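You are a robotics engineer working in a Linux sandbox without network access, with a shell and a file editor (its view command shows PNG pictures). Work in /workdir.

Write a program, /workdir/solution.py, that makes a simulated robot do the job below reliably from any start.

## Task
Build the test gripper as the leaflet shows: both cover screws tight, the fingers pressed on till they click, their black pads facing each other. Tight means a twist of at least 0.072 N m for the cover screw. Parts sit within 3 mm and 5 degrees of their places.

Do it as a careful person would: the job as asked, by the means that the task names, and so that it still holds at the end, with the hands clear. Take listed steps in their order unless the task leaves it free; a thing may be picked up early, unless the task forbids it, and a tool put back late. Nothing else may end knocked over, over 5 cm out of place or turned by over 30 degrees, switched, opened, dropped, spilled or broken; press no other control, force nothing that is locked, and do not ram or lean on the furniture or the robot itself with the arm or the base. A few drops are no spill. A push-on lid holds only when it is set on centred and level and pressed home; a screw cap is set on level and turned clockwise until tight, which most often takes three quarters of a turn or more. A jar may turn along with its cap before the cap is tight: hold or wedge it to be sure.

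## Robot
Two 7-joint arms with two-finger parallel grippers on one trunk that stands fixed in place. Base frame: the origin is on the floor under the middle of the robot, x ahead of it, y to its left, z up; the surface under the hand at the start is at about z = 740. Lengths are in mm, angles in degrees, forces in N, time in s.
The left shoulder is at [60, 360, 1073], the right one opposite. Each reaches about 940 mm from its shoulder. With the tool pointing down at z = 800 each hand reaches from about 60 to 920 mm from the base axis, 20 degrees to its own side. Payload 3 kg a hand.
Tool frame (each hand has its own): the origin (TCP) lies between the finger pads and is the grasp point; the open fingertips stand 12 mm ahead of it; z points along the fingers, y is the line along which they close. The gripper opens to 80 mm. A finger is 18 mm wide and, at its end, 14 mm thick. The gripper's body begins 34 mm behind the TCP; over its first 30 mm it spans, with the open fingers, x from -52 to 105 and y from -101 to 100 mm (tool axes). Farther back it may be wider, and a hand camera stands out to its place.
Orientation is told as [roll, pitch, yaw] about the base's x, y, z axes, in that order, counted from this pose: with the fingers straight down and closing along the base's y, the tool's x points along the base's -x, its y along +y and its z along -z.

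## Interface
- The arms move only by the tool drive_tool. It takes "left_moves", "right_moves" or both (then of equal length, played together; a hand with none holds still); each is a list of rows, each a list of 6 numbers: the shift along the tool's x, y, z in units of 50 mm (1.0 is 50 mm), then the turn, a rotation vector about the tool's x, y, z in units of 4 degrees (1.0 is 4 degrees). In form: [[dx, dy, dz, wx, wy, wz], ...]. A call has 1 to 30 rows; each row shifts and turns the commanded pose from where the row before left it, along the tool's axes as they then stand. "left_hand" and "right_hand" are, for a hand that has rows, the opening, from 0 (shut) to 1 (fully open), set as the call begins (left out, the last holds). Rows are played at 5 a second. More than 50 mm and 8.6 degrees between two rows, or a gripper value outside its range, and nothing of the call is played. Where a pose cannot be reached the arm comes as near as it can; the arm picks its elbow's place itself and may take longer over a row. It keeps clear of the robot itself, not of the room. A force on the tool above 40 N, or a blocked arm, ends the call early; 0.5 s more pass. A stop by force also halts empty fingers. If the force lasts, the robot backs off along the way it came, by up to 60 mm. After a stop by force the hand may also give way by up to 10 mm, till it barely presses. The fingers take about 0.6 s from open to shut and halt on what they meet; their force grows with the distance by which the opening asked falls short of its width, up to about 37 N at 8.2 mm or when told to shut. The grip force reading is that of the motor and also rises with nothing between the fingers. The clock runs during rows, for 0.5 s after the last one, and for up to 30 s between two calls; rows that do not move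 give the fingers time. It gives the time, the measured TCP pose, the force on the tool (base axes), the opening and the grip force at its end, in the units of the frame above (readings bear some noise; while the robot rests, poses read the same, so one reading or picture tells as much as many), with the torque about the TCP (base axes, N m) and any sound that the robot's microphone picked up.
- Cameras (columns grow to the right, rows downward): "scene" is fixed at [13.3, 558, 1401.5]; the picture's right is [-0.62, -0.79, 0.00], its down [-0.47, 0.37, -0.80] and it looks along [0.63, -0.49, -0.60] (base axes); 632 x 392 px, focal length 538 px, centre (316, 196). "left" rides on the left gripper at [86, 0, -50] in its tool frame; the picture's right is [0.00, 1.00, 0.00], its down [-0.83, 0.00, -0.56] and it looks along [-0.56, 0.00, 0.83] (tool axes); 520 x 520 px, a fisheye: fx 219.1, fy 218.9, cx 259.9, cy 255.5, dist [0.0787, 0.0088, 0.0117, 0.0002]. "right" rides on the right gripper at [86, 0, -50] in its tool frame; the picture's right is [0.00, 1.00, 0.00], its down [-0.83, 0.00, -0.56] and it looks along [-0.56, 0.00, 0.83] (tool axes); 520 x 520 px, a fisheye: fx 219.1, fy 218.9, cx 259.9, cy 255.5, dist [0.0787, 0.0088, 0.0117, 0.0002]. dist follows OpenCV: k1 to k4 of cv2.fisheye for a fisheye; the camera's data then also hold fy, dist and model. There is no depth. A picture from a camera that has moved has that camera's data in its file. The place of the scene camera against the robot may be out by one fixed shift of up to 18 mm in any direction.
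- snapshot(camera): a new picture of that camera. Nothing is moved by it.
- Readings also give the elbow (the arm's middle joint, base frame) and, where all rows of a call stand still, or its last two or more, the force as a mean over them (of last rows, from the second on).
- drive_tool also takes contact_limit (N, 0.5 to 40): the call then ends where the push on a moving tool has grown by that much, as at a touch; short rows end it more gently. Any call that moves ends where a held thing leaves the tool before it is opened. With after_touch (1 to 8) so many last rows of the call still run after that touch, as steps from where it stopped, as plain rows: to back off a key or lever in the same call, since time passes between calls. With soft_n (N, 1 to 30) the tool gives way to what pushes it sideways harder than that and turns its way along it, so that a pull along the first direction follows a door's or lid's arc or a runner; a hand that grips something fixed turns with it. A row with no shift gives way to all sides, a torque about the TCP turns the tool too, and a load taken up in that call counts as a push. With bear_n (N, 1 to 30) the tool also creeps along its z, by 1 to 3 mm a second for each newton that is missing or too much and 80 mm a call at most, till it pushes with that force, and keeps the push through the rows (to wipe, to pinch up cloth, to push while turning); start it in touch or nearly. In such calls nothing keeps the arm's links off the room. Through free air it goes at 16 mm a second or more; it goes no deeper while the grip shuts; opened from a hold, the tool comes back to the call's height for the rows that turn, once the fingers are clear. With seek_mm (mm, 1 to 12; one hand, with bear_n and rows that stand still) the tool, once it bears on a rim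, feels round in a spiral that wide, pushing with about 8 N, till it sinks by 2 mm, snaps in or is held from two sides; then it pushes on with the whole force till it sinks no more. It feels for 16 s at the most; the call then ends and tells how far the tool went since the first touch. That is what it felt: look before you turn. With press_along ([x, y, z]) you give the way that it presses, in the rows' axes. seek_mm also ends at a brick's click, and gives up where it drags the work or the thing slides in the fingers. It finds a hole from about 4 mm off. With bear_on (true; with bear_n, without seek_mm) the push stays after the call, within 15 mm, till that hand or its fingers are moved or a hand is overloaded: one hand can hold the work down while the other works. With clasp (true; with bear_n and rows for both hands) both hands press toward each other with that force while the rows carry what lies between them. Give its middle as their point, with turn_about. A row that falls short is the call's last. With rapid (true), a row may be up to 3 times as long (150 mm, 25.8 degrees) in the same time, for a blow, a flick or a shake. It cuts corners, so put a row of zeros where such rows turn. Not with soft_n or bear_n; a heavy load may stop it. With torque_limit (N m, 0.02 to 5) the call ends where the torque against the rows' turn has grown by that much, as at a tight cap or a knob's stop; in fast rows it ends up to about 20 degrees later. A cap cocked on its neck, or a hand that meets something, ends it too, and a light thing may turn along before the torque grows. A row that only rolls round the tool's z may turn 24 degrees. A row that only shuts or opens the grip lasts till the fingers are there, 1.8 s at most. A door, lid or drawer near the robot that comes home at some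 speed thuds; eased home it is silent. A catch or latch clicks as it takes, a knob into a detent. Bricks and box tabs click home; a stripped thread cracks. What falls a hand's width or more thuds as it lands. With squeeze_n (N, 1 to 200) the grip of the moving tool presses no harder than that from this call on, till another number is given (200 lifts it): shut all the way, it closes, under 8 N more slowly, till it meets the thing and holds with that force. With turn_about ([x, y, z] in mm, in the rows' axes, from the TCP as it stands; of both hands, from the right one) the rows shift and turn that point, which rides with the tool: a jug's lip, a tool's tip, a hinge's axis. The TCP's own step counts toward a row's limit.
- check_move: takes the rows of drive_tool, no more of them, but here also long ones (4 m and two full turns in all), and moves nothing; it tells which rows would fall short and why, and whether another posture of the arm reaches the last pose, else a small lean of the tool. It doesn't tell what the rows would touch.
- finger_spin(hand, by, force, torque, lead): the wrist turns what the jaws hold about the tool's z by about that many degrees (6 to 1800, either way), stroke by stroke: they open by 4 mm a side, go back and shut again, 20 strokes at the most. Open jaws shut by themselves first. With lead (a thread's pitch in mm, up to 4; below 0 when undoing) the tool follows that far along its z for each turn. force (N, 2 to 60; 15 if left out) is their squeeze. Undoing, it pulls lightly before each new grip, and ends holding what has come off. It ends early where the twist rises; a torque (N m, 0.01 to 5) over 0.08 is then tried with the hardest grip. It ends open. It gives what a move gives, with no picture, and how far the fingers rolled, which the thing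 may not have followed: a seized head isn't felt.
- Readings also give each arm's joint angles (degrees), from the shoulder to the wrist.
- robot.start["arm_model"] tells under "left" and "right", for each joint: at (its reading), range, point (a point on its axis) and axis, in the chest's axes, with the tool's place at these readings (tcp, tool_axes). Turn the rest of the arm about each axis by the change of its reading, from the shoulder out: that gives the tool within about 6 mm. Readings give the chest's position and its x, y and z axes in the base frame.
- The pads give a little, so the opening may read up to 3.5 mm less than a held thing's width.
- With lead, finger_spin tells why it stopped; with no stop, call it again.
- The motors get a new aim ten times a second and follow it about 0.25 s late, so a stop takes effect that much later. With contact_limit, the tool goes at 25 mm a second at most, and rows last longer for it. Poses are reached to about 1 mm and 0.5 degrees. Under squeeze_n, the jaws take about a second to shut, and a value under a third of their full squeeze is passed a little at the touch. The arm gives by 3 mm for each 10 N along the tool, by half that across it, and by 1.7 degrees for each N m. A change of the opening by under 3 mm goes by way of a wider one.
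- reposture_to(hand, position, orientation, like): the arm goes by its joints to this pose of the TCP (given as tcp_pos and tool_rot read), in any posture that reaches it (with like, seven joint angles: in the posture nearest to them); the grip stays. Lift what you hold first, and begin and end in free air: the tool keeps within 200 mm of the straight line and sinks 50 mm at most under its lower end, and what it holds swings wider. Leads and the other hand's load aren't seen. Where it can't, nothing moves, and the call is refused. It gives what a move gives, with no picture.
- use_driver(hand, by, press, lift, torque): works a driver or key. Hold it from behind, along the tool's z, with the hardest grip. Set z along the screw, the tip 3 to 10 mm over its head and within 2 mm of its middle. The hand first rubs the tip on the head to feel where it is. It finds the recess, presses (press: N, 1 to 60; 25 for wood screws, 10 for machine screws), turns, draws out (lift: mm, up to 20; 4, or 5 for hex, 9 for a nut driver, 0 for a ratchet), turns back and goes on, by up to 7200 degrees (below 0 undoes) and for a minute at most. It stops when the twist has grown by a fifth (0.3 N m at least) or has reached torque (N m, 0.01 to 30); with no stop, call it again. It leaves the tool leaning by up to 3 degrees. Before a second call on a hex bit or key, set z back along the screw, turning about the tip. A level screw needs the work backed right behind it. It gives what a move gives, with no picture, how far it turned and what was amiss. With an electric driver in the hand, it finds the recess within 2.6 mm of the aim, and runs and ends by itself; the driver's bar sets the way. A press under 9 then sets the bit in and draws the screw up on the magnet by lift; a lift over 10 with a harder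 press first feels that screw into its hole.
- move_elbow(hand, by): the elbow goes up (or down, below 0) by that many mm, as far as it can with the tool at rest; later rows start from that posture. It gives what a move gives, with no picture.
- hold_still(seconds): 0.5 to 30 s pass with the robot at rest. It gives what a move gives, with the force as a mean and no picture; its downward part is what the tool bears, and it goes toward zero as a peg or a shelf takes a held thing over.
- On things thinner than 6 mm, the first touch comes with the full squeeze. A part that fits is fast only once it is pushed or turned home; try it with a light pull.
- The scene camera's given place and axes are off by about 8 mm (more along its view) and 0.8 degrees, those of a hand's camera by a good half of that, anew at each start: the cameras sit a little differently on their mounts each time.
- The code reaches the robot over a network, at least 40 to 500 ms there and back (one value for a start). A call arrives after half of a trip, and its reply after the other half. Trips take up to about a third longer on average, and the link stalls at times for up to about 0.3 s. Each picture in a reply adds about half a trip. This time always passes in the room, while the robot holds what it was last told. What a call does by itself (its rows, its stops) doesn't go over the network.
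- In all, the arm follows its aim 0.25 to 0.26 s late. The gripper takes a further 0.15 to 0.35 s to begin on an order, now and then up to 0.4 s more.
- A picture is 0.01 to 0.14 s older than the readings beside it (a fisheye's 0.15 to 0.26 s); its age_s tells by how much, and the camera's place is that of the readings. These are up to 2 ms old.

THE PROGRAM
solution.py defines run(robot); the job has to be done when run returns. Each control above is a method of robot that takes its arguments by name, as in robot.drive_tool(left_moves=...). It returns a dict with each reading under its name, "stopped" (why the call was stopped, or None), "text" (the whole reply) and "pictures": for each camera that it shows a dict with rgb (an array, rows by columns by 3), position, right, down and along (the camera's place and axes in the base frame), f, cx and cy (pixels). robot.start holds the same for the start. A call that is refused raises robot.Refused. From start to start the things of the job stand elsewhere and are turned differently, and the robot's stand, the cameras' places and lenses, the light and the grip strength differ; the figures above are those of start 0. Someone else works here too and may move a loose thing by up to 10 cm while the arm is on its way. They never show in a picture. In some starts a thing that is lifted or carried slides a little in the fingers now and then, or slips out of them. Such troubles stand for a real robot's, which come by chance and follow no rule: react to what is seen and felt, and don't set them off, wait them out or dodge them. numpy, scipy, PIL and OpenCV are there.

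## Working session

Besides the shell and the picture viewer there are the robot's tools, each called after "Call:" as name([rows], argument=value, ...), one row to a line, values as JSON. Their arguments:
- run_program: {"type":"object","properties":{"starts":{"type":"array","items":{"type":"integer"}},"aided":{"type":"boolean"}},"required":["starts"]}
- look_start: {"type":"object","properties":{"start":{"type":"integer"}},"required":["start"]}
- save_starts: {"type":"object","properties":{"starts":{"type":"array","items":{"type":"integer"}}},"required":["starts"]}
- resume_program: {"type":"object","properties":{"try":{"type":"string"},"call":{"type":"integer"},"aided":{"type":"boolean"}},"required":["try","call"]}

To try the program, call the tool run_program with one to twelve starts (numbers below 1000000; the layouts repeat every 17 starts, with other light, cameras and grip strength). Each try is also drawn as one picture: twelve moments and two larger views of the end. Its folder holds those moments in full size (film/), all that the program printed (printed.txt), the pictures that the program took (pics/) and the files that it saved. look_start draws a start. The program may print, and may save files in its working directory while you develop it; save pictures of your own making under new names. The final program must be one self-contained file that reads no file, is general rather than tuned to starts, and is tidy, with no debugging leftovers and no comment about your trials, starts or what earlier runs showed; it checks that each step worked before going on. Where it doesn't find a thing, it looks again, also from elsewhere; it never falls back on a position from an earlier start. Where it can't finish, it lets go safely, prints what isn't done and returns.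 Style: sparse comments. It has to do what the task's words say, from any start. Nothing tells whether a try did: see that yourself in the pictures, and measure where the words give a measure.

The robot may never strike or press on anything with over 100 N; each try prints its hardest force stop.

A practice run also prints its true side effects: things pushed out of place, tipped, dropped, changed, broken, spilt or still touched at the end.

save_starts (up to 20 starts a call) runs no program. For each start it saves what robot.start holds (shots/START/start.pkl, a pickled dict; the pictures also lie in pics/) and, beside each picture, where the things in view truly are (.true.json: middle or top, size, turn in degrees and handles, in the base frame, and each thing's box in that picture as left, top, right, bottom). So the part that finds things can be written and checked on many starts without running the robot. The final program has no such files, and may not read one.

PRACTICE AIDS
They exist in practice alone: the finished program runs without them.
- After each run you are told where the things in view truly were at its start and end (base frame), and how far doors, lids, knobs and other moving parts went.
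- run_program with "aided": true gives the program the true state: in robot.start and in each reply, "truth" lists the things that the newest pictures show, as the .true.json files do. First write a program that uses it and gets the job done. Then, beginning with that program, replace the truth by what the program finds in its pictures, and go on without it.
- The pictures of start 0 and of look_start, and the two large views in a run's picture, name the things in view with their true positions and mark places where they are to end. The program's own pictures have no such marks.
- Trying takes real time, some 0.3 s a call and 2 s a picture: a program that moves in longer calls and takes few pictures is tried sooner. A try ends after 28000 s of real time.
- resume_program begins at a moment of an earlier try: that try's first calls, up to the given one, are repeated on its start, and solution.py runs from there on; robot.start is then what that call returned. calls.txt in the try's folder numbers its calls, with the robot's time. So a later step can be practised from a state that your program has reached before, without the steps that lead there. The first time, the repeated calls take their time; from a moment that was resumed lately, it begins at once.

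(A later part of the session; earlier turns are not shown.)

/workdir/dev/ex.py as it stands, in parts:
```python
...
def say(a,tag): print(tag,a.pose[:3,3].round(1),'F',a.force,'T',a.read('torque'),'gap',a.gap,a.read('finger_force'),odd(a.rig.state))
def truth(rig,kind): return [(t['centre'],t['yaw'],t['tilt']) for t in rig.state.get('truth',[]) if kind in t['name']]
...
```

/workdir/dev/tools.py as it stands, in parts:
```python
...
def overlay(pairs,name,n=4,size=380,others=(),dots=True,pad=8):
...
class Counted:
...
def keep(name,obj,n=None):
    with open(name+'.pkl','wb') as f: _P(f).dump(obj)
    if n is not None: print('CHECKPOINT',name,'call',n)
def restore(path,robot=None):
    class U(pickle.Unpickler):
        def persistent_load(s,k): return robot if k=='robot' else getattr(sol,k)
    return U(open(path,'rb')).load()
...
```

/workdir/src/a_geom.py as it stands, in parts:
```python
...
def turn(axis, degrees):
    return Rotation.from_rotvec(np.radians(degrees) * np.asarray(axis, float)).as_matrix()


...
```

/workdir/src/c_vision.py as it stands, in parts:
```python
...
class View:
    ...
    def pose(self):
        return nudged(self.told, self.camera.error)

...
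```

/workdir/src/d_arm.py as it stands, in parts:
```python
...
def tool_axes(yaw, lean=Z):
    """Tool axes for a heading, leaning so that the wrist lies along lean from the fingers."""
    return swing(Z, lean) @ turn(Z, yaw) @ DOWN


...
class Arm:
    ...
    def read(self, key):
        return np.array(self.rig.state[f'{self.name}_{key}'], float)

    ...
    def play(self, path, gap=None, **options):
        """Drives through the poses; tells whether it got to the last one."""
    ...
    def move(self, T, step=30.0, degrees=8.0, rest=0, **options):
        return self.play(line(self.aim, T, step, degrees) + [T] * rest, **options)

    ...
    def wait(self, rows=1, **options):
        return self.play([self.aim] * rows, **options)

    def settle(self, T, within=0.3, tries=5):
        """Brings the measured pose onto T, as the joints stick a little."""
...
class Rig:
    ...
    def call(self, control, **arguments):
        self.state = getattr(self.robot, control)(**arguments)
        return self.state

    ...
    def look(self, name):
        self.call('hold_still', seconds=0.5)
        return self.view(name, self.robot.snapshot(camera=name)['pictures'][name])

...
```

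```bash
cd /workdir && cat src/c_vision.py src/d_arm.py
```

```text
# ---------------------------------------------------------------- pictures

class Camera:
    """A camera's nominal mount, and how far it really sits from that."""

    def __init__(self, name, mount):
        self.name, self.mount = name, mount
        self.error = np.zeros(6)


class View:
    def __init__(self, picture, camera, tools, gaps):
        self.camera, self.tools, self.gaps = camera, tools, gaps
        self.rgb = picture['rgb']
        self.told = tools.get(camera.name, np.eye(4)) @ camera.mount
        self.focal = np.array([picture['f'], picture.get('fy', picture['f'])])
        self.centre = np.array([picture['cx'], picture['cy']])
        self.fisheye = picture['dist'] if picture.get('model') == 'fisheye' else None
        self.slopes = None

    @property
    def pose(self):
        return nudged(self.told, self.camera.error)

    def bend(self, t):
        k, s = self.fisheye, t * t
        return t * (1 + s * (k[0] + s * (k[1] + s * (k[2] + s * k[3]))))

    def pixels(self, C):
        """Pixels of points given in the camera's own axes."""
        if self.fisheye is None:
            return C[..., :2] / np.maximum(C[..., 2:], 1e-3) * self.focal + self.centre
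        r = np.linalg.norm(C[..., :2], axis=-1, keepdims=True) + 1e-9
        return self.bend(np.minimum(np.arctan2(r, C[..., 2:]), 1.6)) * C[..., :2] / r * self.focal + self.centre

    def project(self, P):
        return self.pixels(carry(inverse(self.pose), P))

    def rays(self, uv):
        """Directions through pixels, in the camera's own axes."""
        xy = (np.asarray(uv, float) - self.centre) / self.focal
        r = np.linalg.norm(xy, axis=-1, keepdims=True) + 1e-12
        if self.fisheye is None:
            t = np.arctan(r)
        else:
            table = np.linspace(0, 1.6, 1601)
            t = np.interp(r, self.bend(table), table)
        return np.concatenate([np.sin(t) * xy / r, np.cos(t)], -1)

    def inside(self, uv, margin=3):
        h, w = self.rgb.shape[:2]
        ok = (uv > margin).all(-1) & (uv < np.array([w, h]) - 1 - margin).all(-1)
        if self.fisheye is not None:
            ok &= np.linalg.norm(uv - self.centre, axis=-1) < 255 - margin
        return ok

    def gradients(self):
        if self.slopes is None:
            image = cv2.GaussianBlur(self.rgb.astype(np.float32), (0, 0), 0.6)
            light = cv2.GaussianBlur(image.mean(2), (0, 0), 4)[..., None]
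            self.slopes = [cv2.Scharr(image, -1, i, 1 - i) / 32 * np.sqrt(140 / (light + 20)) for i in (1, 0)]
        return self.slopes

    def sharpness(self, uv, normals):
        """Strength of an edge across the normals, less that along them."""
        gx, gy = (sample(g, uv) for g in self.gradients())
        nx, ny = normals[..., :1], normals[..., 1:]
        return np.linalg.norm(gx * nx + gy * ny, axis=-1), np.linalg.norm(gy * nx - gx * ny, axis=-1)


def sample(image, uv):
    flat = np.asarray(uv, np.float32).reshape(-1, 2)
    n = len(flat)
    padded = np.zeros((n // 1024 + 1, 1024, 2), np.float32)
    padded.reshape(-1, 2)[:n] = flat
    values = cv2.remap(image, padded, None, cv2.INTER_LINEAR)
    return values.reshape((-1,) + image.shape[2:])[:n].reshape(uv.shape[:-1] + image.shape[2:])


class Thing:
    def __init__(self, kind, shape, T, hand=None):
        self.kind, self.shape, self.T, self.hand = kind, shape, T, hand

    @property
    def fringe(self):
        return 0.8 if self.kind in ('jaw', 'palm') else -0.05

    def place(self, view):
        """Its pose in the base frame when the picture was taken; T is in the tool frame while a hand holds it."""
        return view.tools[self.hand] @ self.T if self.hand else self.T


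def outline(view, thing, others=()):
    """The thing's edge points that the view shows: their indices, pixels and normals in the picture."""
    camera = view.pose
    T = inverse(camera) @ thing.place(view)
    shown = thing.shape.seen_from(inverse(T)[:3, 3])
    P = thing.shape.points[shown]
    uv = view.pixels(carry(T, P))
    keep = view.inside(uv)
    for other in others:
        if other is not thing and keep.any():
            back = inverse(other.place(view))
            keep &= ~other.shape.hides(carry(back @ thing.place(view), P), carry(back, camera[:3, 3]), other.fringe)
    shown, uv = shown[keep], uv[keep]
    way = unit(view.pixels(carry(T, P[keep] + 0.1 * thing.shape.tangents[shown])) - uv)
    return shown, uv, way[:, ::-1] * (1, -1)


def find_edges(view, uv, normals, span):
    """Offsets along the normals to the likeliest edges within span pixels, and how clear these are."""
    step = 0.5 if span < 8 else 1.0
    offsets = np.arange(-span - step, span + 1.5 * step, step)
    across, along = view.sharpness(uv[:, None] + offsets[:, None] * normals[:, None], normals[:, None])
    mid = across[:, 1:-1]
    peak = (mid > across[:, :-2]) & (mid >= across[:, 2:]) & (mid > 1.5 * along[:, 1:-1])
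    merit = peak * mid / (mid + 12) * np.exp(-(offsets[1:-1] / span) ** 2)
    k = merit.argmax(1)
    a, b, c = (across[np.arange(len(uv)), k + i] for i in range(3))
    found = merit.max(1) > 0
    shift = np.where(found, 0.5 * (a - c) / np.minimum(a - 2 * b + c, -1e-6), 0)
    return offsets[k + 1] + step * shift, found * b ** 2 / (b ** 2 + 25)


def constraints(view, thing, others, span):
    """Edge points of the model, and the planes through the camera in which the picture puts them."""
    shown, uv, normals = outline(view, thing, others)
    if len(shown) < 4:
        return None
    offsets, clarity = find_edges(view, uv, normals, span)
    at = uv + offsets[:, None] * normals
    planes = unit(np.cross(view.rays(at), view.rays(at + normals[:, ::-1] * (1, -1))))
    return thing.shape.points[shown], planes, clarity


def refine(views, things, spans, slack, others=(), cameras=()):
    """Fits the things' poses to the views, and the mounts of the given cameras with them.

    slack is how far a pose may plausibly move: three lengths and three angles, in its parent's axes.
    """
    pairs = list(itertools.product(views, range(len(things))))
    slack = np.broadcast_to(slack, (len(things), 6))
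    for camera in cameras:
        if camera.name in HANDS:
            pairs += [(v, len(things)) for v in views if v.camera is camera and v.gaps[camera.name] > 79]
            things = things + [Thing('jaws', OPEN_JAWS, np.eye(4), camera.name)]
            slack = np.vstack([slack, np.full(6, 1e-3)])
    firsts = [t.T for t in things]
    stiffness = 1 / (slack * np.r_[1, 1, 1, [np.pi / 180] * 3]) ** 2
    n = 6 * (len(things) + len(cameras))
    for span in spans:
        seen = [(v, k, constraints(v, things[k], () if things[k].kind == 'jaws' else others, span)) for v, k in pairs]
        for _ in range(2):
            H, g = np.zeros((n, n)), np.zeros(n)
            for view, k, found in seen:
                if found is None:
                    continue
                thing, (P, planes, clarity) = things[k], found
                T = inverse(view.pose) @ thing.place(view)
                C = carry(T, P)
                scale = view.focal[0] / np.linalg.norm(C, axis=1, keepdims=True)
                residual = (C * planes * scale).sum(1)
                R = thing.T[:3, :3]
                across = planes @ T[:3, :3] @ R.T
                J = np.c_[across, np.cross((P - thing.shape.middle) @ R.T, across)]
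                index = 6 * k + np.arange(6)
                if view.camera in cameras:
                    J = np.c_[J, -planes, -np.cross(C, planes)]
                    index = np.r_[index, 6 * (len(things) + cameras.index(view.camera)) + np.arange(6)]
                J = J * scale
                weight = clarity / (1 + (residual / max(0.6, span / 3)) ** 2) ** 2 / max(1, span / 3) ** 2
                H[np.ix_(index, index)] += J.T @ (J * weight[:, None])
                g[index] += J.T @ (residual * weight)
            drift = [np.r_[carry(t.T, t.shape.middle) - carry(f, t.shape.middle), rotvec(t.T[:3, :3] @ f[:3, :3].T)]
                     for t, f in zip(things, firsts)] + [c.error for c in cameras]
            prior = np.concatenate(list(stiffness) + [1 / np.r_[[4.0] * 3, [0.008] * 3] ** 2] * len(cameras))
            steps = -np.linalg.solve(H + np.diag(prior), g + prior * np.concatenate(drift)).reshape(-1, 6)
            for thing, d in zip(things, steps):
                R = Rotation.from_rotvec(d[3:]).as_matrix() @ thing.T[:3, :3]
                thing.T = pose(carry(thing.T, thing.shape.middle) + d[:3] - R @ thing.shape.middle, R)
            for camera, d in zip(cameras, steps[len(things):]):
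                camera.error = camera.error + d


def match(views, thing, others=()):
    """The share of the thing's visible edges that the views bear out."""
    hits = []
    for view in views:
        shown, uv, normals = outline(view, thing, others)
        if len(shown) >= 4:
            offsets, clarity = find_edges(view, uv, normals, 2)
            hits.append(clarity * np.exp(-(offsets / 1.3) ** 2))
    return float(np.concatenate(hits).mean()) if hits else 0.0


# ---------------------------------------------------------------- the arms

def tool_axes(yaw, lean=Z):
    """Tool axes for a heading, leaning so that the wrist lies along lean from the fingers."""
    return swing(Z, lean) @ turn(Z, yaw) @ DOWN


def yaw_and_lean(R):
    lean = -R[:, 2]
    return heading(-(swing(lean, Z) @ R)[:, 0]), lean


def rotations(axis, angles):
    K = np.cross(np.eye(3), axis)
    return np.eye(3) + np.sin(angles)[:, None, None] * K + (1 - np.cos(angles))[:, None, None] * (K @ K)


class Kinematics:
    def __init__(self, model, chest):
        self.at, self.limits = np.radians(model['at']), np.radians(model['range'])
        self.points, self.axes = carry(chest, model['point']), unit(np.array(model['axis']) @ chest[:3, :3].T)
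        self.tool = chest @ pose(model['tcp'], np.array(model['tool_axes']).T)
        self.shoulder = self.points[0]
        self.side = np.sign(self.axes[6, 2])

    def forward(self, q):
        R, p = np.tile(np.eye(3), (len(q), 1, 1)), np.zeros((len(q), 3))
        points, axes = [], []
        for i in range(7):
            points.append(R @ self.points[i] + p)
            axes.append(R @ self.axes[i])
            R = R @ rotations(self.axes[i], q[:, i] - self.at[i])
            p = points[-1] - R @ self.points[i]
        return R @ self.tool[:3, 3] + p, R @ self.tool[:3, :3], np.stack(points, 1), np.stack(axes, 1)

    def wrist(self, T):
        """The tool's yaw, counted the way round that the last joint can get there."""
        bearing = heading(T[:3, 3] - self.shoulder)
        middle = bearing + self.side * np.degrees(self.limits[6].mean())
        return middle + (yaw_and_lean(T[:3, :3])[0] - middle + 180) % 360 - 180

    def solve(self, poses):
        """Elbow-up joint angles for the poses, and the degrees that they leave to the nearest limit."""
        poses = np.asarray(poses)
        bearing = np.radians([heading(T[:3, 3] - self.shoulder) for T in poses])
        q = np.tile(np.radians([0, 30, 0, 100, 0, 50, 0.0]), (len(poses), 1))
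        q[:, 0] = -self.side * bearing
        q[:, 6] = self.side * (np.radians([self.wrist(T) for T in poses]) - bearing)
        for k in range(24):
            p, R, points, axes = self.forward(q)
            error = np.c_[(poses[:, :3, 3] - p) / 300, rotvec(poses[:, :3, :3] @ R.transpose(0, 2, 1))]
            J = np.concatenate([np.cross(axes, p[:, None] - points) / 300, axes], 2)
            solver = J @ np.linalg.inv(J.transpose(0, 2, 1) @ J + 2e-3 * np.eye(6))
            pull = -0.4 * q * np.eye(7)[2] * (k < 16)
            step = pull + (solver @ (error - (pull[:, None] @ J)[:, 0])[..., None])[..., 0]
            step /= np.maximum(1, np.abs(step).max(1, keepdims=True) / 0.35)
            q = np.clip(q + step, *self.limits.T)
        spare = np.degrees(np.minimum(q - self.limits[:, 0], self.limits[:, 1] - q))
        spare[:, 3] = np.minimum(spare[:, 3], np.degrees(q[:, 3]) - 27)
        return q, np.where(np.linalg.norm(error, axis=1) < 0.01, spare.min(1), -99), points


def line(A, B, step, degrees):
    distance, arc = apart(A, B)
    n = max(1, int(np.ceil(max(distance / step, arc / degrees))))
    way = rotvec(A[:3, :3].T @ B[:3, :3])
    return [pose(A[:3, 3] + (B[:3, 3] - A[:3, 3]) * s, A[:3, :3] @ Rotation.from_rotvec(way * s).as_matrix())
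            for s in np.arange(1, n + 1) / n]


def rows_through(poses):
    steps = [inverse(A) @ B for A, B in zip(poses, poses[1:])]
    return [np.r_[D[:3, 3] / 50, np.degrees(rotvec(D[:3, :3])) / 4].tolist() for D in steps]


class Arm:
    def __init__(self, rig, name):
        self.rig, self.name = rig, name
        start = rig.state
        self.model = Kinematics(start['arm_model'][name], pose(start['chest position'], np.array(start['chest axes']).T))
        self.aim = self.pose
        self.held = None

    def read(self, key):
        return np.array(self.rig.state[f'{self.name}_{key}'], float)

    @property
    def pose(self):
        return pose(self.read('tcp_pos'), Rotation.from_euler('xyz', self.read('tool_rot'), degrees=True).as_matrix() @ DOWN)

    @property
    def gap(self):
        return float(self.read('finger_gap'))

    @property
    def force(self):
        return self.read('wrist_force')

    def play(self, path, gap=None, **options):
        """Drives through the poses; tells whether it got to the last one."""
        if gap is not None:
            options[f'{self.name}_hand'] = float(np.clip(gap / 80, 0, 1))
        for first in range(0, len(path), 30):
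            part = path[first:first + 30]
            reply = self.rig.call('drive_tool', **{f'{self.name}_moves': rows_through([self.aim] + part)}, **options)
            cut = bool(reply['stopped']) or 'out of reach' in reply['text']
            self.aim = self.pose if cut or 'bear_n' in options or 'soft_n' in options else part[-1]
            if cut:
                return False
        return True

    def move(self, T, step=30.0, degrees=8.0, rest=0, **options):
        return self.play(line(self.aim, T, step, degrees) + [T] * rest, **options)

    def shift(self, d, **options):
        return self.move(shifted(self.aim, d), **options)

    def wait(self, rows=1, **options):
        return self.play([self.aim] * rows, **options)

    def settle(self, T, within=0.3, tries=5):
        """Brings the measured pose onto T, as the joints stick a little."""
        for attempt in range(tries):
            now = self.pose
            off = np.linalg.norm((now[:3, 3] - T[:3, 3]) * (1, 1, 0.5))
            if off < within * (1 + attempt / 4) and apart(now, T)[1] < 0.3:
                break
            self.aim = now if attempt or apart(now, self.aim)[0] < 0.8 else pose((now + self.aim)[:3, 3] / 2, self.aim[:3, :3])
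            self.move(T, step=3.0, degrees=1.0)

    def sweep(self, A, B, step=45.0):
        """Poses from A to B that turn the wrist the way round that it can go."""
        yaws = [self.model.wrist(T) for T in (A, B)]
        leans = [-T[:3, 2] for T in (A, B)]
        arc = np.hypot(yaws[1] - yaws[0], angle(*leans))
        n = max(1, int(np.ceil(max(apart(A, B)[0] / step, arc / 7.5))))
        return [pose(A[:3, 3] * (1 - s) + B[:3, 3] * s,
                     tool_axes(yaws[0] * (1 - s) + yaws[1] * s, unit(leans[0] * (1 - s) + leans[1] * s)))
                for s in np.arange(1, n + 1) / n]


class Rig:
    """The robot with its last readings and its cameras."""

    def __init__(self, robot):
        self.robot, self.state = robot, robot.start
        self.arms = {name: Arm(self, name) for name in HANDS}
        self.cameras = {}
        for name, picture in robot.start['pictures'].items():
            axes = Rotation.from_matrix(np.stack([picture[k] for k in ('right', 'down', 'along')], 1)).as_matrix()
            carrier = self.arms[name].pose if name in HANDS else np.eye(4)
            self.cameras[name] = Camera(name, inverse(carrier) @ pose(picture['position'], axes))

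    def call(self, control, **arguments):
        self.state = getattr(self.robot, control)(**arguments)
        return self.state

    def view(self, name, picture):
        return View(picture, self.cameras[name], {n: a.pose for n, a in self.arms.items()},
                    {n: a.gap for n, a in self.arms.items()})

    def look(self, name):
        self.call('hold_still', seconds=0.5)
        return self.view(name, self.robot.snapshot(camera=name)['pictures'][name])

    def watching(self, name, target, distance, yaw, elevation):
        """The tool pose from which its camera looks at the target, so many degrees below level."""
        mount = self.cameras[name].mount
        R = turn(Z, yaw) @ turn(Y, elevation - 90 + angle(mount[:3, 2], Z)) @ DOWN
        return pose(target - R @ (distance * mount[:3, 2] + mount[:3, 3]), R)
```

```bash
cd /workdir && cat dev/lib.py dev/tools.py dev/ex.py solution.py
```

```text
import sys,os,glob,pickle,json,time
sys.path.insert(0,'/workdir/dev')
import numpy as np
np.set_printoptions(suppress=True,precision=2,linewidth=200)
def load():
    import types
    m=types.ModuleType('sol'); sys.modules['sol']=m
    for f in sorted(glob.glob('/workdir/src/*.py')):
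        exec(compile(open(f).read(),f,'exec'),m.__dict__)
    return m
from lib import *
sol=load(); globals().update({k:v for k,v in sol.__dict__.items() if not k.startswith("__")})
def overlay(pairs,name,n=4,size=380,others=(),dots=True,pad=8):
    ims=[]
    for v,t in pairs:
        sh,uv,nn=outline(v,t,others); c=v.project(carry(t.place(v),t.shape.middle)); h=(np.abs(uv-c).max() if len(uv) else 60)+pad; s=size/2/h
        m=cv2.warpAffine(v.rgb,np.array([[s,0,size/2-s*c[0]],[0,s,size/2-s*c[1]]]),(size,size),flags=cv2.INTER_CUBIC)
        m=(255*(m/255.)**0.7).astype(np.uint8)
        if dots:
            for p in (uv-c)*s+size/2: cv2.circle(m,(int(p[0]*16),int(p[1]*16)),12,(0,255,255),-1,cv2.LINE_AA,4)
        ims.append(m[::-1,::-1])
    tile(ims,name,n)
def tile(ims,name,n):
    ims=list(ims); n=min(n,len(ims))
    while len(ims)%n: ims.append(ims[0]*0)
    cv2.imwrite(name,np.vstack([np.hstack(ims[k:k+n]) for k in range(0,len(ims),n)])[:,:,::-1])
def ortho(v,T,w,h,res,grid=10):
    u=(np.arange(int(w/res))-(w/res-1)/2)*res; y=(np.arange(int(h/res))-(h/res-1)/2)*res
    P=T[:3,3]+u[None,:,None]*T[:3,0]-y[:,None,None]*T[:3,1]
    uv=v.project(P).astype(np.float32); m=cv2.remap(v.rgb,uv,None,cv2.INTER_CUBIC); m=(255*(m/255.)**0.7).astype(np.uint8)
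    H,W=m.shape[:2]
    if grid:
        for k in range(-40,41):
            for j in range(-40,41): cv2.circle(m,(int(W/2+k*grid/res),int(H/2+j*grid/res)),1,(255,0,0) if k*j else (0,0,255),-1)
    return m
def ps(T): return '%s yaw %.1f tilt %.1f'%(T[:3,3].round(2),heading(T[:3,0]),min(angle(T[:3,2],Z),angle(T[:3,2],-Z)))
def pack(v): return dict(pic=dict(rgb=v.rgb,f=v.focal[0],fy=v.focal[1],cx=v.centre[0],cy=v.centre[1],dist=v.fisheye,model='fisheye' if v.fisheye is not None else None),cam=(v.camera.name,v.camera.mount,v.camera.error.copy()),tools=v.tools,gaps=v.gaps)
def unpack(ds,cams=None):
    cams={} if cams is None else cams; out=[]
    for d in ds:
        n,m,e=d['cam']; c=cams.setdefault(n,Camera(n,m)); c.error=e; out.append(View(d['pic'],c,d['tools'],d['gaps']))
    return out
def odd(state): return [l for l in state['text'].split('\n') if not any(l.startswith(p) for p in ('left_','right_','chest','clock','truth','left joints','right joints'))]
def from_truth(t):
    c=np.array(t['centre']);R=turn(Z,t['yaw'])
    k,S,o={'gripper body':('body',BODY,[0,0,20.3]),'pinion':('pinion',PINION,[0,0,-5.5]),'red cover':('cover',COVER,[0,0,-3]),'jaw rack':('rack',RACK,[-19.5,0,-17]),'gripper finger':('finger',FINGER,[-1.25,0,-33]),'cover screw':('screw',SCREW,[0,0,-9])}.get(t['name'],(None,)*3)
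    return k and Thing(k,S,pose(c+R@o,R))
class Counted:
    def __init__(s,robot,n=0): s.r=robot; s.n=n; s.start=robot.start; s.Refused=robot.Refused
    def __getattr__(s,k):
        f=getattr(s.r,k)
        def g(**a):
            s.n+=1; return f(**a)
        return g
class _P(pickle.Pickler):
    def persistent_id(s,o):
        if isinstance(o,Counted): return 'robot'
        if isinstance(o,Shape):
            for k,v in sol.__dict__.items():
                if v is o: return k
    def reducer_override(s,o):
        if isinstance(o,View): o.slopes=None
        return NotImplemented
def keep(name,obj,n=None):
    with open(name+'.pkl','wb') as f: _P(f).dump(obj)
    if n is not None: print('CHECKPOINT',name,'call',n)
def restore(path,robot=None):
    class U(pickle.Unpickler):
        def persistent_load(s,k): return robot if k=='robot' else getattr(sol,k)
    return U(open(path,'rb')).load()
def edge_report(pairs,span=2.5,least=20,others=lambda v:()):
    S=pairs[0][1].shape; acc={}
    for v,tt in pairs:
        sh=outline(v,tt,others(v))[0]; o=constraints(v,tt,others(v),span)
        if o is None: continue
        P,m,w=o; T=inverse(v.pose)@tt.place(v); C=carry(T,P); r=(C*m).sum(1); mo=m@T[:3,:3]
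        for i,k in enumerate(sh):
            tg=S.tangents[k]; tg=tg*np.sign(tg[np.abs(tg).argmax()]); foot=S.points[k]-tg*(S.points[k]@tg)
            acc.setdefault((tuple(tg.round(2)+0.),tuple(foot.round(1)+0.)),[]).append(np.r_[mo[i],r[i],w[i]])
    for key in sorted(acc):
        a=np.array(acc[key])
        if len(a)<least: continue
        w=a[:,4].copy();d=np.zeros(3)
        for _ in range(8):
            ww=w/(1+((a[:,:3]@d+a[:,3])/.3)**2); d=-np.linalg.solve(a[:,:3].T@(a[:,:3]*ww[:,None])+np.eye(3)*.5,a[:,:3].T@(a[:,3]*ww))
        print('  dir',np.array(key[0]),'at',np.array(key[1]),'d',d,'n',len(a),'w %.2f'%(ww.mean()))
from tools import *
def go(a,T,**k):
    ok=a.play(a.sweep(a.aim,T)+[T],**k)
    if not ok: print('fail',odd(a.rig.state))
def over(a,T,z=900,**k):
    p=a.aim
    if p[2,3]<z-1: a.move(pose([*p[:2,3],z],p[:3,:3]))
    go(a,pose([*T[:2,3],max(z,T[2,3])],T[:3,:3]),**k)
    if T[2,3]<z: a.move(T,rest=1)
def jaws(name,gap):
    return [Thing('jaw',JAW,pose([0,s*gap/2,0],turn(Z,0 if s>0 else 180)),name) for s in (1,-1)]+[Thing('palm',PALM,pose(),name)]
def say(a,tag): print(tag,a.pose[:3,3].round(1),'F',a.force,'T',a.read('torque'),'gap',a.gap,a.read('finger_force'),odd(a.rig.state))
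def truth(rig,kind): return [(t['centre'],t['yaw'],t['tilt']) for t in rig.state.get('truth',[]) if kind in t['name']]
def measure(a,t,yaws,el=56,d=135,flat=True,V=None):
    rig=a.rig; vs=[]
    for y in yaws:
        T=rig.watching(a.name,carry(t.T,t.shape.middle),d,y,el)
        (go if vs else over)(a,T); vs.append(rig.look(a.name))
    refine(vs,[t],[6,4,3,2,2],[5,5,.3,.2,.2,5] if flat else [5]*6,others=jaws(a.name,a.gap)[:2])
    print('measured',t.kind,ps(t.T),'match %.2f'%match(vs,t)); 
    if V is not None: V+=[(v,Thing(t.kind,t.shape,t.T)) for v in vs]
    return vs
def grab(a,t,G,gap,squeeze=200,z=880):
    over(a,shifted(G,[0,0,15]),z,gap=gap); a.move(G,step=5); a.settle(G)
    a.wait(1,gap=0,squeeze_n=squeeze); a.wait(2); say(a,'grabbed')
    h=Thing(t.kind,t.shape,inverse(a.pose)@t.T,a.name); a.shift([0,0,20],step=5); a.shift([0,0,30],rest=2); say(a,'lifted')
    return h
def inhand(a,h,V,slack=(3,.7,1,1,3,1)):
    v=a.rig.look(a.name); b=h.T.copy(); J=jaws(a.name,a.gap)[:2]
    refine([v],[h],[4,3,2,2],slack,others=J)
    print('inhand moved',carry(h.T,h.shape.middle)-carry(b,h.shape.middle),np.degrees(rotvec(h.T[:3,:3]@b[:3,:3].T)),'match %.2f'%match([v],h,J))
    V.append((v,Thing(h.kind,h.shape,h.T,h.hand)))
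import sys; sys.path.insert(0,'/workdir/dev')
from ex import *
def run(robot):
    robot=Counted(robot,199)
    rig,T=restore('/workdir/runs/008_start3/rack1_done.pkl',robot); L,R=rig.arms['left'],rig.arms['right']; O=[]
    get=lambda k:[t for t in T if t.kind==k]
    body=get('body')[0]; V=[]
    for yaw,el in ((-60,60),(0,75),(90,45)):
        go(R,rig.watching('right',body.T[:3,3],140,yaw,el)); V.append(rig.look('right'))
    print(rig.cameras['right'].error*[1,1,1,57,57,57])
    racks=[Thing('rack',RACK,body.T@pose(R=turn(Z,a))@pose([-33,0,-12])) for a in (0,180)]
    refine(V,[body],[4,3,2,2],[3]*6,others=racks,cameras=[rig.cameras['right']]); print(ps(body.T),rig.cameras['right'].error*[1,1,1,57,57,57])
    refine(V,racks,[6,4,3,2,2],[3,3,.3,.3,.3,2],others=racks+[body]); print([ps(inverse(body.T)@r.T) for r in racks])
    over(R,pose([560,-130,770],DOWN),860,gap=0); R.shift([0,0,-12],step=1,contact_limit=3); say(R,'tip on board')
    R.shift([0,0,20]); R.wait(1,gap=80)
    G=racks[0].T@pose([0,0,30],tool_axes(0)); over(R,shifted(G,[0,0,15]),860,gap=26); R.move(G,step=4); R.wait(3,gap=0); say(R,'rack held')
    R.move(R.aim@pose([35+(inverse(body.T)@racks[0].T)[0,3],0,0]),step=1,rest=1); say(R,'slid'); R.wait(1,gap=26); R.shift([0,0,40]); R.wait(1,gap=80)
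    c=get('cover')[0]; measure(R,c,[0,90],V=O,d=140); print(truth(rig,'rack'))
    h=grab(R,c,c.T@pose([0,0,11],tool_axes(180)),70); inhand(R,h,O)
    G=body.T@pose([0,0,7])@inverse(h.T)
    over(R,shifted(G,[0,0,22]),860); inhand(R,h,O); G=body.T@pose([0,0,7])@inverse(h.T); R.move(G,step=4,contact_limit=4); R.settle(G); say(R,'over dowels'); inhand(R,h,O)
    print('cover at',ps(inverse(body.T)@R.pose@h.T))
    keep('cover',(rig,T,h),robot.n)
    R.shift([0,0,-10],step=1,contact_limit=5); say(R,'down'); print('cover at',ps(inverse(body.T)@R.pose@h.T)); O.append((rig.look('right'),h))
    R.wait(1,gap=68); R.shift([0,0,50]); R.wait(1,gap=80); c.T=body.T; O.append((rig.look('right'),c)); print(truth(rig,'cover'),truth(rig,'rack'))
    keep('cover_done',(rig,T),robot.n)
    s=[t for t in get('screw') if t.T[1,3]<-50][0]; measure(R,s,[0,90],V=O,el=50,d=125)
    h=grab(R,s,pose(s.T[:3,3]+[0,0,24.5],tool_axes(90)),24); inhand(R,h,O,(1,.3,1,3,3,.1))
    tip=h.T[:3,3]; Rt=tool_axes(90); G=pose(carry(body.T,[57,0,8])-Rt@tip,Rt)
    over(R,shifted(G,[0,0,8]),860); R.move(G,step=3); R.settle(G); inhand(R,h,O,(1,.3,1,3,3,.1))
    keep('screw',(rig,T,h),robot.n)
    R.shift([0,0,-16],step=1,contact_limit=3); say(R,'down'); print('screw at',ps(inverse(body.T)@R.pose@h.T)); O.append((rig.look('right'),h)); print(truth(rig,'screw'))
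    keep('screw_in',(rig,T,h),robot.n)
    overlay(O,'o.png',5,300)
```

```bash
cd /workdir && cat > solution.py <<'EOF'
import sys; sys.path.insert(0,'/workdir/dev')
from ex import *
def run(robot):
    robot=Counted(robot,303)
    rig,T,h=restore('/workdir/runs/009_start3/screw_in.pkl',robot); L,R=rig.arms['left'],rig.arms['right']; O=[]
    body=[t for t in T if t.kind=='body'][0]
    def tr():
        v=rig.look('right'); O.append((v,h)); print('   truth',[t for t in rig.state['truth'] if 'screw' in t['name'] and t['centre'][2]>790],truth(rig,'body'),truth(rig,'rack'))
    say(R,'start'); tr()
    base=R.pose
    def spin(a,b,dz,**k):
        P=R.aim
        n=int(np.ceil(abs(b-a)/18))
        return R.play([pose(P[:3,3]+[0,0,dz*i/n],P[:3,:3]@turn(Z,(b-a)*i/n)) for i in range(1,n+1)],**k)
    R.wait(1,gap=15); spin(0,-33,0); R.wait(1,gap=0); say(R,'shut')
    for k in range(3):
        spin(-33,33,-0.15); say(R,'turned'); print(rig.state['clock'],R.read('tool_rot'))
        R.wait(1,gap=15); spin(33,-33,0); R.wait(1,gap=0); say(R,'shut')
    tr()
    rig.call('finger_spin',hand='right',by=66,force=15,torque=0.1,lead=0.8); say(R,'spin'); print(rig.state['clock'],R.read('tool_rot'),{k:v for k,v in rig.state.items() if k not in('truth','pictures','text') and not k.startswith(('left','right','chest'))})
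    tr()
    rig.call('finger_spin',hand='right',by=270,force=15,torque=0.1,lead=0.8); say(R,'spin'); print(rig.state['clock'],R.read('tool_rot'))
    tr()
    overlay(O,'o.png',4,380,dots=False,pad=40)
EOF
```

```text
(no output)
```

Call:
resume_program(try="009_start3", call=303, aided=true)

```text
start 3: the program ran to its end; ended at 465 s after 25 calls; force stops 1, the hardest at 40 N; side effects: none; picture: runs/010_start3/film.png
truly, at the start (base frame, mm): gripper body middle [581.0, -82.0, 776.0], turned -179.0 degrees; pinion middle [417.0, -7.0, 755.0], turned 103.0 degrees; red cover middle [627.0, -304.0, 761.0], turned -90.0 degrees; jaw rack middle [674.0, 124.0, 767.0], turned 103.0 degrees; jaw rack middle [743.0, -36.0, 757.0], turned 72.0 degrees; gripper finger middle [380.0, 81.0, 783.0], turned 12.0 degrees; cover screw middle [384.0, -16.0, 759.0], turned 46.0 degrees; gripper finger middle [438.0, 194.0, 783.0], turned -129.0 degrees; cover screw middle [413.0, -87.0, 759.0], turned -17.0 degrees; kit screwdriver middle [457.0, -274.0, 765.0], turned -90.0 degrees; gripper kit board middle [531.0, -104.0, 749.0], turned -90.0 degrees
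truly, at the end (base frame, mm): gripper body middle [552.0, -7.0, 776.0], turned -101.0 degrees; pinion middle [552.0, -7.0, 789.0], turned -55.0 degrees; red cover middle [552.0, -7.0, 799.0], turned -101.0 degrees; jaw rack middle [555.0, 8.0, 801.0], turned -101.0 degrees; jaw rack middle [548.0, -22.0, 801.0], turned 79.0 degrees; gripper finger middle [380.0, 81.0, 783.0], turned 12.0 degrees; cover screw middle [384.0, -16.0, 759.0], turned 46.0 degrees; gripper finger middle [438.0, 194.0, 783.0], turned -129.0 degrees; cover screw middle [541.0, -63.0, 801.0], turned -95.0 degrees; gripper kit board middle [531.0, -104.0, 749.0], turned -90.0 degrees; kit screwdriver middle [457.0, -274.0, 765.0], turned -90.0 degrees; leaflet middle [918.0, -5.0, 873.0], turned -91.0 degrees
2] T [-0.01 -0.01  0.02] gap 8.3 23.4 ['stops so far: 1, the hardest at 40 N']
   truth [{'name': 'cover screw', 'centre': [560.0, -57.0, 802.0], 'size': [9.0, 9.0, 18.0], 'yaw': -17.0, 'tilt': 0, 'foot_top_z': [793.0, 811.0]}] [([560.0, 0.0, 776.0], -90.0, 0)] [([560.0, 15.0, 801.0], -91.0, 0), ([560.0, -16.0, 801.0], 89.0, 0)]
shut [559.6 -57.9 817.4] F [0.8 0.9 0.2] T [0.01 0.01 0.  ] gap 7.9 22.7 ['stops so far: 1, the hardest at 40 N']
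turned [559.4 -57.8 817.3] F [-3.  -0.7  0.9] T [-0.04  0.04  0.02] gap 8.0 23.3 ['stops so far: 1, the hardest at 40 N']
402.8 [ 0.1  0.5 56.8]
shut [560.5 -58.7 817.4] F [-0.3 -0.7  0.1] T [ 0.02 -0.02  0.02] gap 7.9 22.8 ['stops so far: 1, the hardest at 40 N']
turned [559.3 -58.7 817.2] F [-3.  -3.8  0.4] T [-0.04  0.05  0.  ] gap 7.9 22.8 ['stops so far: 1, the hardest at 40 N']
408.2 [ 0.4  0.4 56.9]
shut [560.1 -58.3 816.6] F [0.4 0.8 0.7] T [-0.02  0.03 -0.02] gap 8.3 22.7 ['stops so far: 1, the hardest at 40 N']
turned [559.7 -58.4 816.5] F [-2.4 -0.3  0.2] T [-0.04 -0.01  0.03] gap 8.4 23.3 ['stops so far: 1, the hardest at 40 N']
414.1 [ 0.3  0.2 56.8]
shut [561.  -58.6 817.8] F [-0.6 -2.9 -0.5] T [0.   0.01 0.04] gap 7.9 23.1 ['stops so far: 1, the hardest at 40 N']
   truth [{'name': 'cover screw', 'centre': [561.0, -58.0, 801.0], 'size': [9.0, 9.0, 18.0], 'yaw': 148.0, 'tilt': 0, 'foot_top_z': [792.0, 810.0]}] [([561.0, -1.0, 776.0], -90.0, 0)] [([560.0, 15.0, 801.0], -90.0, 0), ([561.0, -16.0, 801.0], 90.0, 0)]
spin [560.2 -58.5 818.3] F [-0.3  1.2  0.2] T [0.04 0.   0.01] gap 15.0 0.1 ['stops so far: 1, the hardest at 40 N', 'fingers rolled: 66.0', 'strokes: 2']
427.5 [ 0.1 -0.1 56.8] {'stopped': None, 'clock': 427.5, 'stops so far': '1, the hardest at 40 N', 'fingers rolled': 66.0, 'strokes': 2}
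   truth [{'name': 'cover screw', 'centre': [561.0, -58.0, 801.0], 'size': [9.0, 9.0, 18.0], 'yaw': 82.0, 'tilt': 0, 'foot_top_z': [792.0, 810.0]}] [([561.0, -1.0, 776.0], -90.0, 0)] [([560.0, 15.0, 801.0], -90.0, 0), ([561.0, -16.0, 801.0], 90.0, 0)]
spin [564.3 -58.9 822.6] F [-0.6  0.9 -0.1] T [0.01 0.   0.02] gap 0.2 1.0 ['stops so far: 1, the hardest at 40 N', 'fingers rolled: 161.0', 'strokes: 3', 'stopped: the grip shut on nothing']
463.6 [-0.1 -0.9 -3.9]
   truth [{'name': 'cover screw', 'centre': [541.0, -63.0, 801.0], 'size': [9.0, 9.0, 18.0], 'yaw': -95.0, 'tilt': 0, 'foot_top_z': [792.0, 810.0]}] [([552.0, -7.0, 776.0], -101.0, 0)] [([555.0, 8.0, 801.0], -101.0, 0), ([548.0, -22.0, 801.0], 79.0, 0)]
```

View /workdir/runs/010_start3/o.png

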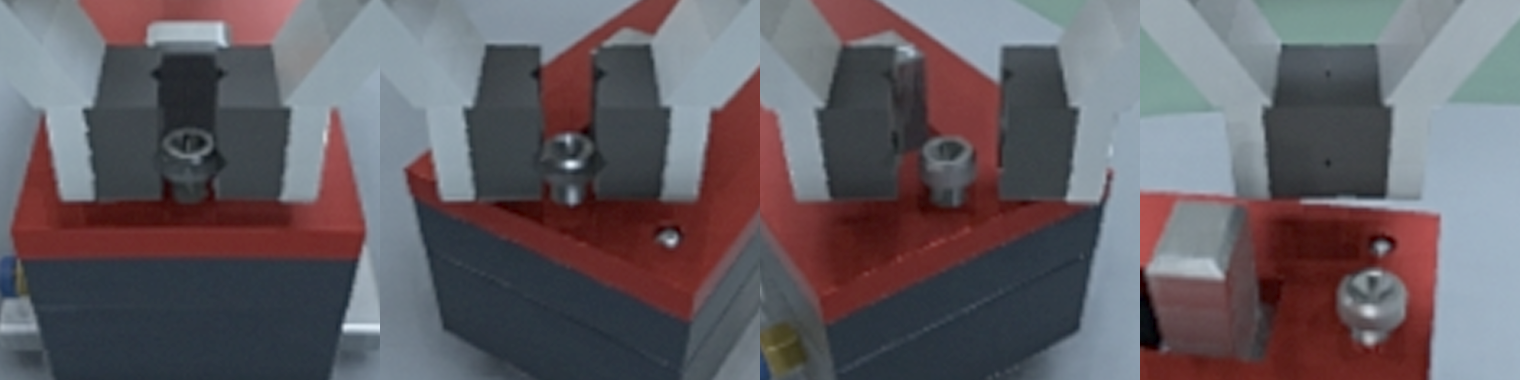

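```bash
cd /workdir && tail -n 32 runs/010_start3/calls.txt | cut -c1-260; ls runs/010_start3
```

```text
297 389.1 s drive_tool
298 389.9 s drive_tool
299 391.1 s hold_still
300 391.3 s snapshot
301 394.5 s drive_tool
302 395.7 s hold_still
303 395.8 s snapshot
304 397.1 s hold_still
305 397.2 s snapshot
306 398.9 s drive_tool
307 400.0 s drive_tool
308 401.3 s drive_tool
309 402.8 s drive_tool
310 404.0 s drive_tool
311 405.5 s drive_tool
312 406.8 s drive_tool
313 408.2 s drive_tool
314 409.9 s drive_tool
315 411.4 s drive_tool
316 412.7 s drive_tool
317 414.1 s drive_tool
318 415.8 s drive_tool
319 417.3 s drive_tool
320 418.6 s drive_tool
321 419.8 s hold_still
322 419.9 s snapshot
323 427.5 s finger_spin
324 428.6 s hold_still
325 428.8 s snapshot
326 463.6 s finger_spin
327 464.8 s hold_still
328 464.9 s snapshot
calls.txt
film
film.png
o.png
pics
printed.txt
solution.py
```

```bash
cd /workdir && cat > solution.py <<'EOF'
import sys; sys.path.insert(0,'/workdir/dev')
from ex import *
def run(robot):
    robot=Counted(robot,303)
    rig,T,h=restore('/workdir/runs/009_start3/screw_in.pkl',robot); L,R=rig.arms['left'],rig.arms['right']; O=[]
    body=[t for t in T if t.kind=='body'][0]
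    def tr():
        v=rig.look('right'); O.append((v,h)); print('   truth',[(t['centre'],t['yaw']) for t in rig.state['truth'] if 'screw' in t['name'] and t['centre'][2]>790],truth(rig,'body'),truth(rig,'rack'))
    P=pose([560,-57,815],tool_axes(90))
    at=lambda a: P@pose(R=turn(Z,a))
    def spin(a,b,deg=18,rest=0,**k):
        n=int(np.ceil(abs(b-a)/deg))
        return R.play([at(a+(b-a)*i/n) for i in range(1,n+1)]+[at(b)]*rest,**k)
    R.wait(1,gap=15); R.move(P,step=2); R.settle(P); spin(0,-33)
    for k in range(45):
        R.wait(1,gap=0); t0=R.read('torque')
        ok=spin(-33,33,deg=11,rest=0,torque_limit=0.08); print(k,robot.n,end=' '); say(R,'turned')
        if not ok:
            keep('tight%d'%k,(rig,T,h),robot.n)
            rig.call('hold_still',seconds=2); say(R,'still'); tr()
            if abs(R.read('torque')[2])>0.06: break
        R.wait(1,gap=15); R.move(at(-33),degrees=8)
        if k%8==7: tr()
    overlay(O,'o.png',4,380,dots=False,pad=40)
EOF
```

```text
(no output)
```

Call:
resume_program(try="009_start3", call=303, aided=true)

```text
start 3: the program ran to its end; ended at 564 s after 103 calls; force stops 0; side effects: grip rack1 is still touched; grip screw1 is still touched; picture: runs/011_start3/film.png
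truly, at the start (base frame, mm): gripper body middle [581.0, -82.0, 776.0], turned -179.0 degrees; pinion middle [417.0, -7.0, 755.0], turned 103.0 degrees; red cover middle [627.0, -304.0, 761.0], turned -90.0 degrees; jaw rack middle [674.0, 124.0, 767.0], turned 103.0 degrees; jaw rack middle [743.0, -36.0, 757.0], turned 72.0 degrees; gripper finger middle [380.0, 81.0, 783.0], turned 12.0 degrees; cover screw middle [384.0, -16.0, 759.0], turned 46.0 degrees; gripper finger middle [438.0, 194.0, 783.0], turned -129.0 degrees; cover screw middle [413.0, -87.0, 759.0], turned -17.0 degrees; kit screwdriver middle [457.0, -274.0, 765.0], turned -90.0 degrees; gripper kit board middle [531.0, -104.0, 749.0], turned -90.0 degrees
truly, at the end (base frame, mm): gripper body middle [560.0, -15.0, 776.0], turned -88.0 degrees; red cover middle [560.0, -15.0, 799.0], turned -88.0 degrees; jaw rack middle [559.0, -1.0, 801.0], turned -88.0 degrees; jaw rack middle [560.0, -19.0, 801.0], turned 92.0 degrees; gripper finger middle [380.0, 81.0, 783.0], turned 12.0 degrees; cover screw middle [384.0, -16.0, 759.0], turned 46.0 degrees; gripper finger middle [438.0, 194.0, 783.0], turned -129.0 degrees; cover screw middle [561.0, -72.0, 799.0], turned -139.0 degrees; gripper kit board middle [531.0, -104.0, 749.0], turned -90.0 degrees; kit screwdriver middle [457.0, -274.0, 765.0], turned -90.0 degrees; leaflet middle [918.0, -5.0, 873.0], turned -91.0 degrees
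54 turned [561.5 -56.7 815.1] F [3.8 1.  0.3] T [ 0.02 -0.02  0.  ] gap 8.0 23.2 ['stops so far: 1, the hardest at 40 N']
10 358 turned [561.2 -57.5 815.7] F [ 3.3 -3.8  0.2] T [-0.06  0.03  0.01] gap 7.9 22.7 ['stops so far: 1, the hardest at 40 N']
11 362 turned [560.4 -57.1 815.2] F [ 2.3 -1.5  0.1] T [ 0.02 -0.03  0.02] gap 8.2 22.9 ['stops so far: 1, the hardest at 40 N']
12 366 turned [560.6 -57.6 815.1] F [ 1.8 -4.8  0.4] T [-0.04  0.   -0.01] gap 7.9 23.6 ['stops so far: 1, the hardest at 40 N']
13 370 turned [561.5 -57.8 814.4] F [ 1.5 -1.1 -0.7] T [0.06 0.01 0.01] gap 7.8 22.8 ['stops so far: 1, the hardest at 40 N']
14 374 turned [560.5 -57.7 815.1] F [ 1.6 -2.1  0.8] T [ 0.03 -0.04  0.  ] gap 7.8 23.1 ['stops so far: 1, the hardest at 40 N']
15 378 turned [559.6 -58.4 814.9] F [ 0.9 -3.  -1.2] T [-0.05  0.    0.02] gap 7.9 22.7 ['stops so far: 1, the hardest at 40 N']
   truth [([558.0, -63.0, 800.0], 62.0)] [([560.0, -6.0, 776.0], -92.0, 0)] [([560.0, 10.0, 801.0], -92.0, 0), ([560.0, -16.0, 801.0], 88.0, 0)]
16 384 turned [560.4 -58.4 814.8] F [ 1.4 -3.6  0.3] T [-0.02 -0.05  0.  ] gap 8.1 23.2 ['stops so far: 1, the hardest at 40 N']
17 388 turned [560.3 -58.5 814.9] F [ 0.5 -4.9  0.3] T [-0.01  0.    0.01] gap 7.8 22.9 ['stops so far: 1, the hardest at 40 N']
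18 392 turned [560.3 -58.7 814.6] F [ 0.5 -3.3 -0.3] T [-0.07  0.03  0.02] gap 8.3 22.9 ['stops so far: 1, the hardest at 40 N']
19 396 turned [561.2 -55.  817.2] F [-0.3  0.1  1. ] T [-0.01 -0.02  0.  ] gap 0.2 18.2 ['stops so far: 1, the hardest at 40 N', 'stopped in row 6 (right hand): the torque grew by the amount asked; the commanded pose is now the measured one']
CHECKPOINT tight19 call 396
still [561.1 -55.  817.1] F [-0.1  0.  -0.3] T [ 0.01 -0.04  0.02] gap 0.2 18.1 ['stops so far: 1, the hardest at 40 N']
   truth [([563.0, -71.0, 799.0], -67.0)] [([564.0, -14.0, 776.0], -91.0, 0)] [([565.0, 0.0, 801.0], -91.0, 0), ([565.0, -18.0, 801.0], 89.0, 0)]
20 403 turned [560.8 -56.9 815. ] F [ 0.3 -0.6  0.6] T [0.03 0.01 0.06] gap 0.1 17.1 ['stops so far: 1, the hardest at 40 N', 'stopped in row 6 (right hand): the torque grew by the amount asked; the commanded pose is now the measured one']
CHECKPOINT tight20 call 403
still [560.8 -56.9 815. ] F [ 0.  -0.8 -0.2] T [-0.02  0.01  0.  ] gap 0.1 18.0 ['stops so far: 1, the hardest at 40 N']
   truth [([561.0, -72.0, 799.0], -139.0)] [([560.0, -15.0, 776.0], -88.0, 0)] [([559.0, -1.0, 801.0], -88.0, 0), ([560.0, -19.0, 801.0], 92.0, 0)]
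```

```bash
cd /workdir; cat runs/011_start3/printed.txt | sed "s/'stops so far[^']*',\?//"
```

```text
0 313 turned [560.1 -57.2 814.3] F [ 0.7  0.3 -0.4] T [-0.06  0.02  0.  ] gap 8.1 23.0 [ 'stopped in row 4 (right hand): the torque grew by the amount asked; the commanded pose is now the measured one']
CHECKPOINT tight0 call 313
still [560.1 -57.1 814.3] F [ 1.  -1.6  0.1] T [-0.01  0.    0.01] gap 8.1 23.5 []
   truth [([560.0, -57.0, 802.0], -46.0)] [([560.0, 0.0, 776.0], -90.0, 0)] [([560.0, 15.0, 801.0], -91.0, 0), ([560.0, -16.0, 801.0], 90.0, 0)]
1 320 turned [560.7 -56.5 815.3] F [-0.3  0.1 -0.7] T [0.02 0.03 0.02] gap 7.9 22.9 []
2 324 turned [560.5 -56.6 814.8] F [ 2.1  1.6 -1.1] T [ 0.01 -0.02 -0.02] gap 8.1 23.4 []
3 328 turned [561.1 -56.6 815.3] F [ 3.  -1.  -0.4] T [-0.01  0.04 -0.01] gap 8.2 23.2 []
4 332 turned [560.  -57.3 815.4] F [ 3.9 -1.7  0.8] T [ 0.02 -0.04 -0.02] gap 8.4 23.2 []
5 336 turned [560.1 -57.8 814.5] F [-0.4 -3.  -0.1] T [-0.02 -0.01  0.  ] gap 8.1 23.1 []
6 340 turned [560.5 -57.3 815.3] F [ 3.2 -1.8 -0.1] T [-0.02  0.01  0.01] gap 8.3 23.0 []
7 344 turned [560.7 -57.3 815. ] F [ 1.9 -1.8  0.6] T [-0.01 -0.02  0.  ] gap 7.9 22.7 []
   truth [([560.0, -59.0, 801.0], -143.0)] [([561.0, -2.0, 776.0], -91.0, 0)] [([561.0, 14.0, 801.0], -90.0, 0), ([560.0, -15.0, 801.0], 89.0, 0)]
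8 350 turned [560.7 -57.7 814.3] F [ 2.4 -1.1  1.4] T [-0.03 -0.01 -0.01] gap 8.6 23.1 []
9 354 turned [561.5 -56.7 815.1] F [3.8 1.  0.3] T [ 0.02 -0.02  0.  ] gap 8.0 23.2 []
10 358 turned [561.2 -57.5 815.7] F [ 3.3 -3.8  0.2] T [-0.06  0.03  0.01] gap 7.9 22.7 []
11 362 turned [560.4 -57.1 815.2] F [ 2.3 -1.5  0.1] T [ 0.02 -0.03  0.02] gap 8.2 22.9 []
12 366 turned [560.6 -57.6 815.1] F [ 1.8 -4.8  0.4] T [-0.04  0.   -0.01] gap 7.9 23.6 []
13 370 turned [561.5 -57.8 814.4] F [ 1.5 -1.1 -0.7] T [0.06 0.01 0.01] gap 7.8 22.8 []
14 374 turned [560.5 -57.7 815.1] F [ 1.6 -2.1  0.8] T [ 0.03 -0.04  0.  ] gap 7.8 23.1 []
15 378 turned [559.6 -58.4 814.9] F [ 0.9 -3.  -1.2] T [-0.05  0.    0.02] gap 7.9 22.7 []
   truth [([558.0, -63.0, 800.0], 62.0)] [([560.0, -6.0, 776.0], -92.0, 0)] [([560.0, 10.0, 801.0], -92.0, 0), ([560.0, -16.0, 801.0], 88.0, 0)]
16 384 turned [560.4 -58.4 814.8] F [ 1.4 -3.6  0.3] T [-0.02 -0.05  0.  ] gap 8.1 23.2 []
17 388 turned [560.3 -58.5 814.9] F [ 0.5 -4.9  0.3] T [-0.01  0.    0.01] gap 7.8 22.9 []
18 392 turned [560.3 -58.7 814.6] F [ 0.5 -3.3 -0.3] T [-0.07  0.03  0.02] gap 8.3 22.9 []
19 396 turned [561.2 -55.  817.2] F [-0.3  0.1  1. ] T [-0.01 -0.02  0.  ] gap 0.2 18.2 [ 'stopped in row 6 (right hand): the torque grew by the amount asked; the commanded pose is now the measured one']
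CHECKPOINT tight19 call 396
still [561.1 -55.  817.1] F [-0.1  0.  -0.3] T [ 0.01 -0.04  0.02] gap 0.2 18.1 []
   truth [([563.0, -71.0, 799.0], -67.0)] [([564.0, -14.0, 776.0], -91.0, 0)] [([565.0, 0.0, 801.0], -91.0, 0), ([565.0, -18.0, 801.0], 89.0, 0)]
20 403 turned [560.8 -56.9 815. ] F [ 0.3 -0.6  0.6] T [0.03 0.01 0.06] gap 0.1 17.1 [ 'stopped in row 6 (right hand): the torque grew by the amount asked; the commanded pose is now the measured one']
CHECKPOINT tight20 call 403
still [560.8 -56.9 815. ] F [ 0.  -0.8 -0.2] T [-0.02  0.01  0.  ] gap 0.1 18.0 []
   truth [([561.0, -72.0, 799.0], -139.0)] [([560.0, -15.0, 776.0], -88.0, 0)] [([559.0, -1.0, 801.0], -88.0, 0), ([560.0, -19.0, 801.0], 92.0, 0)]
```

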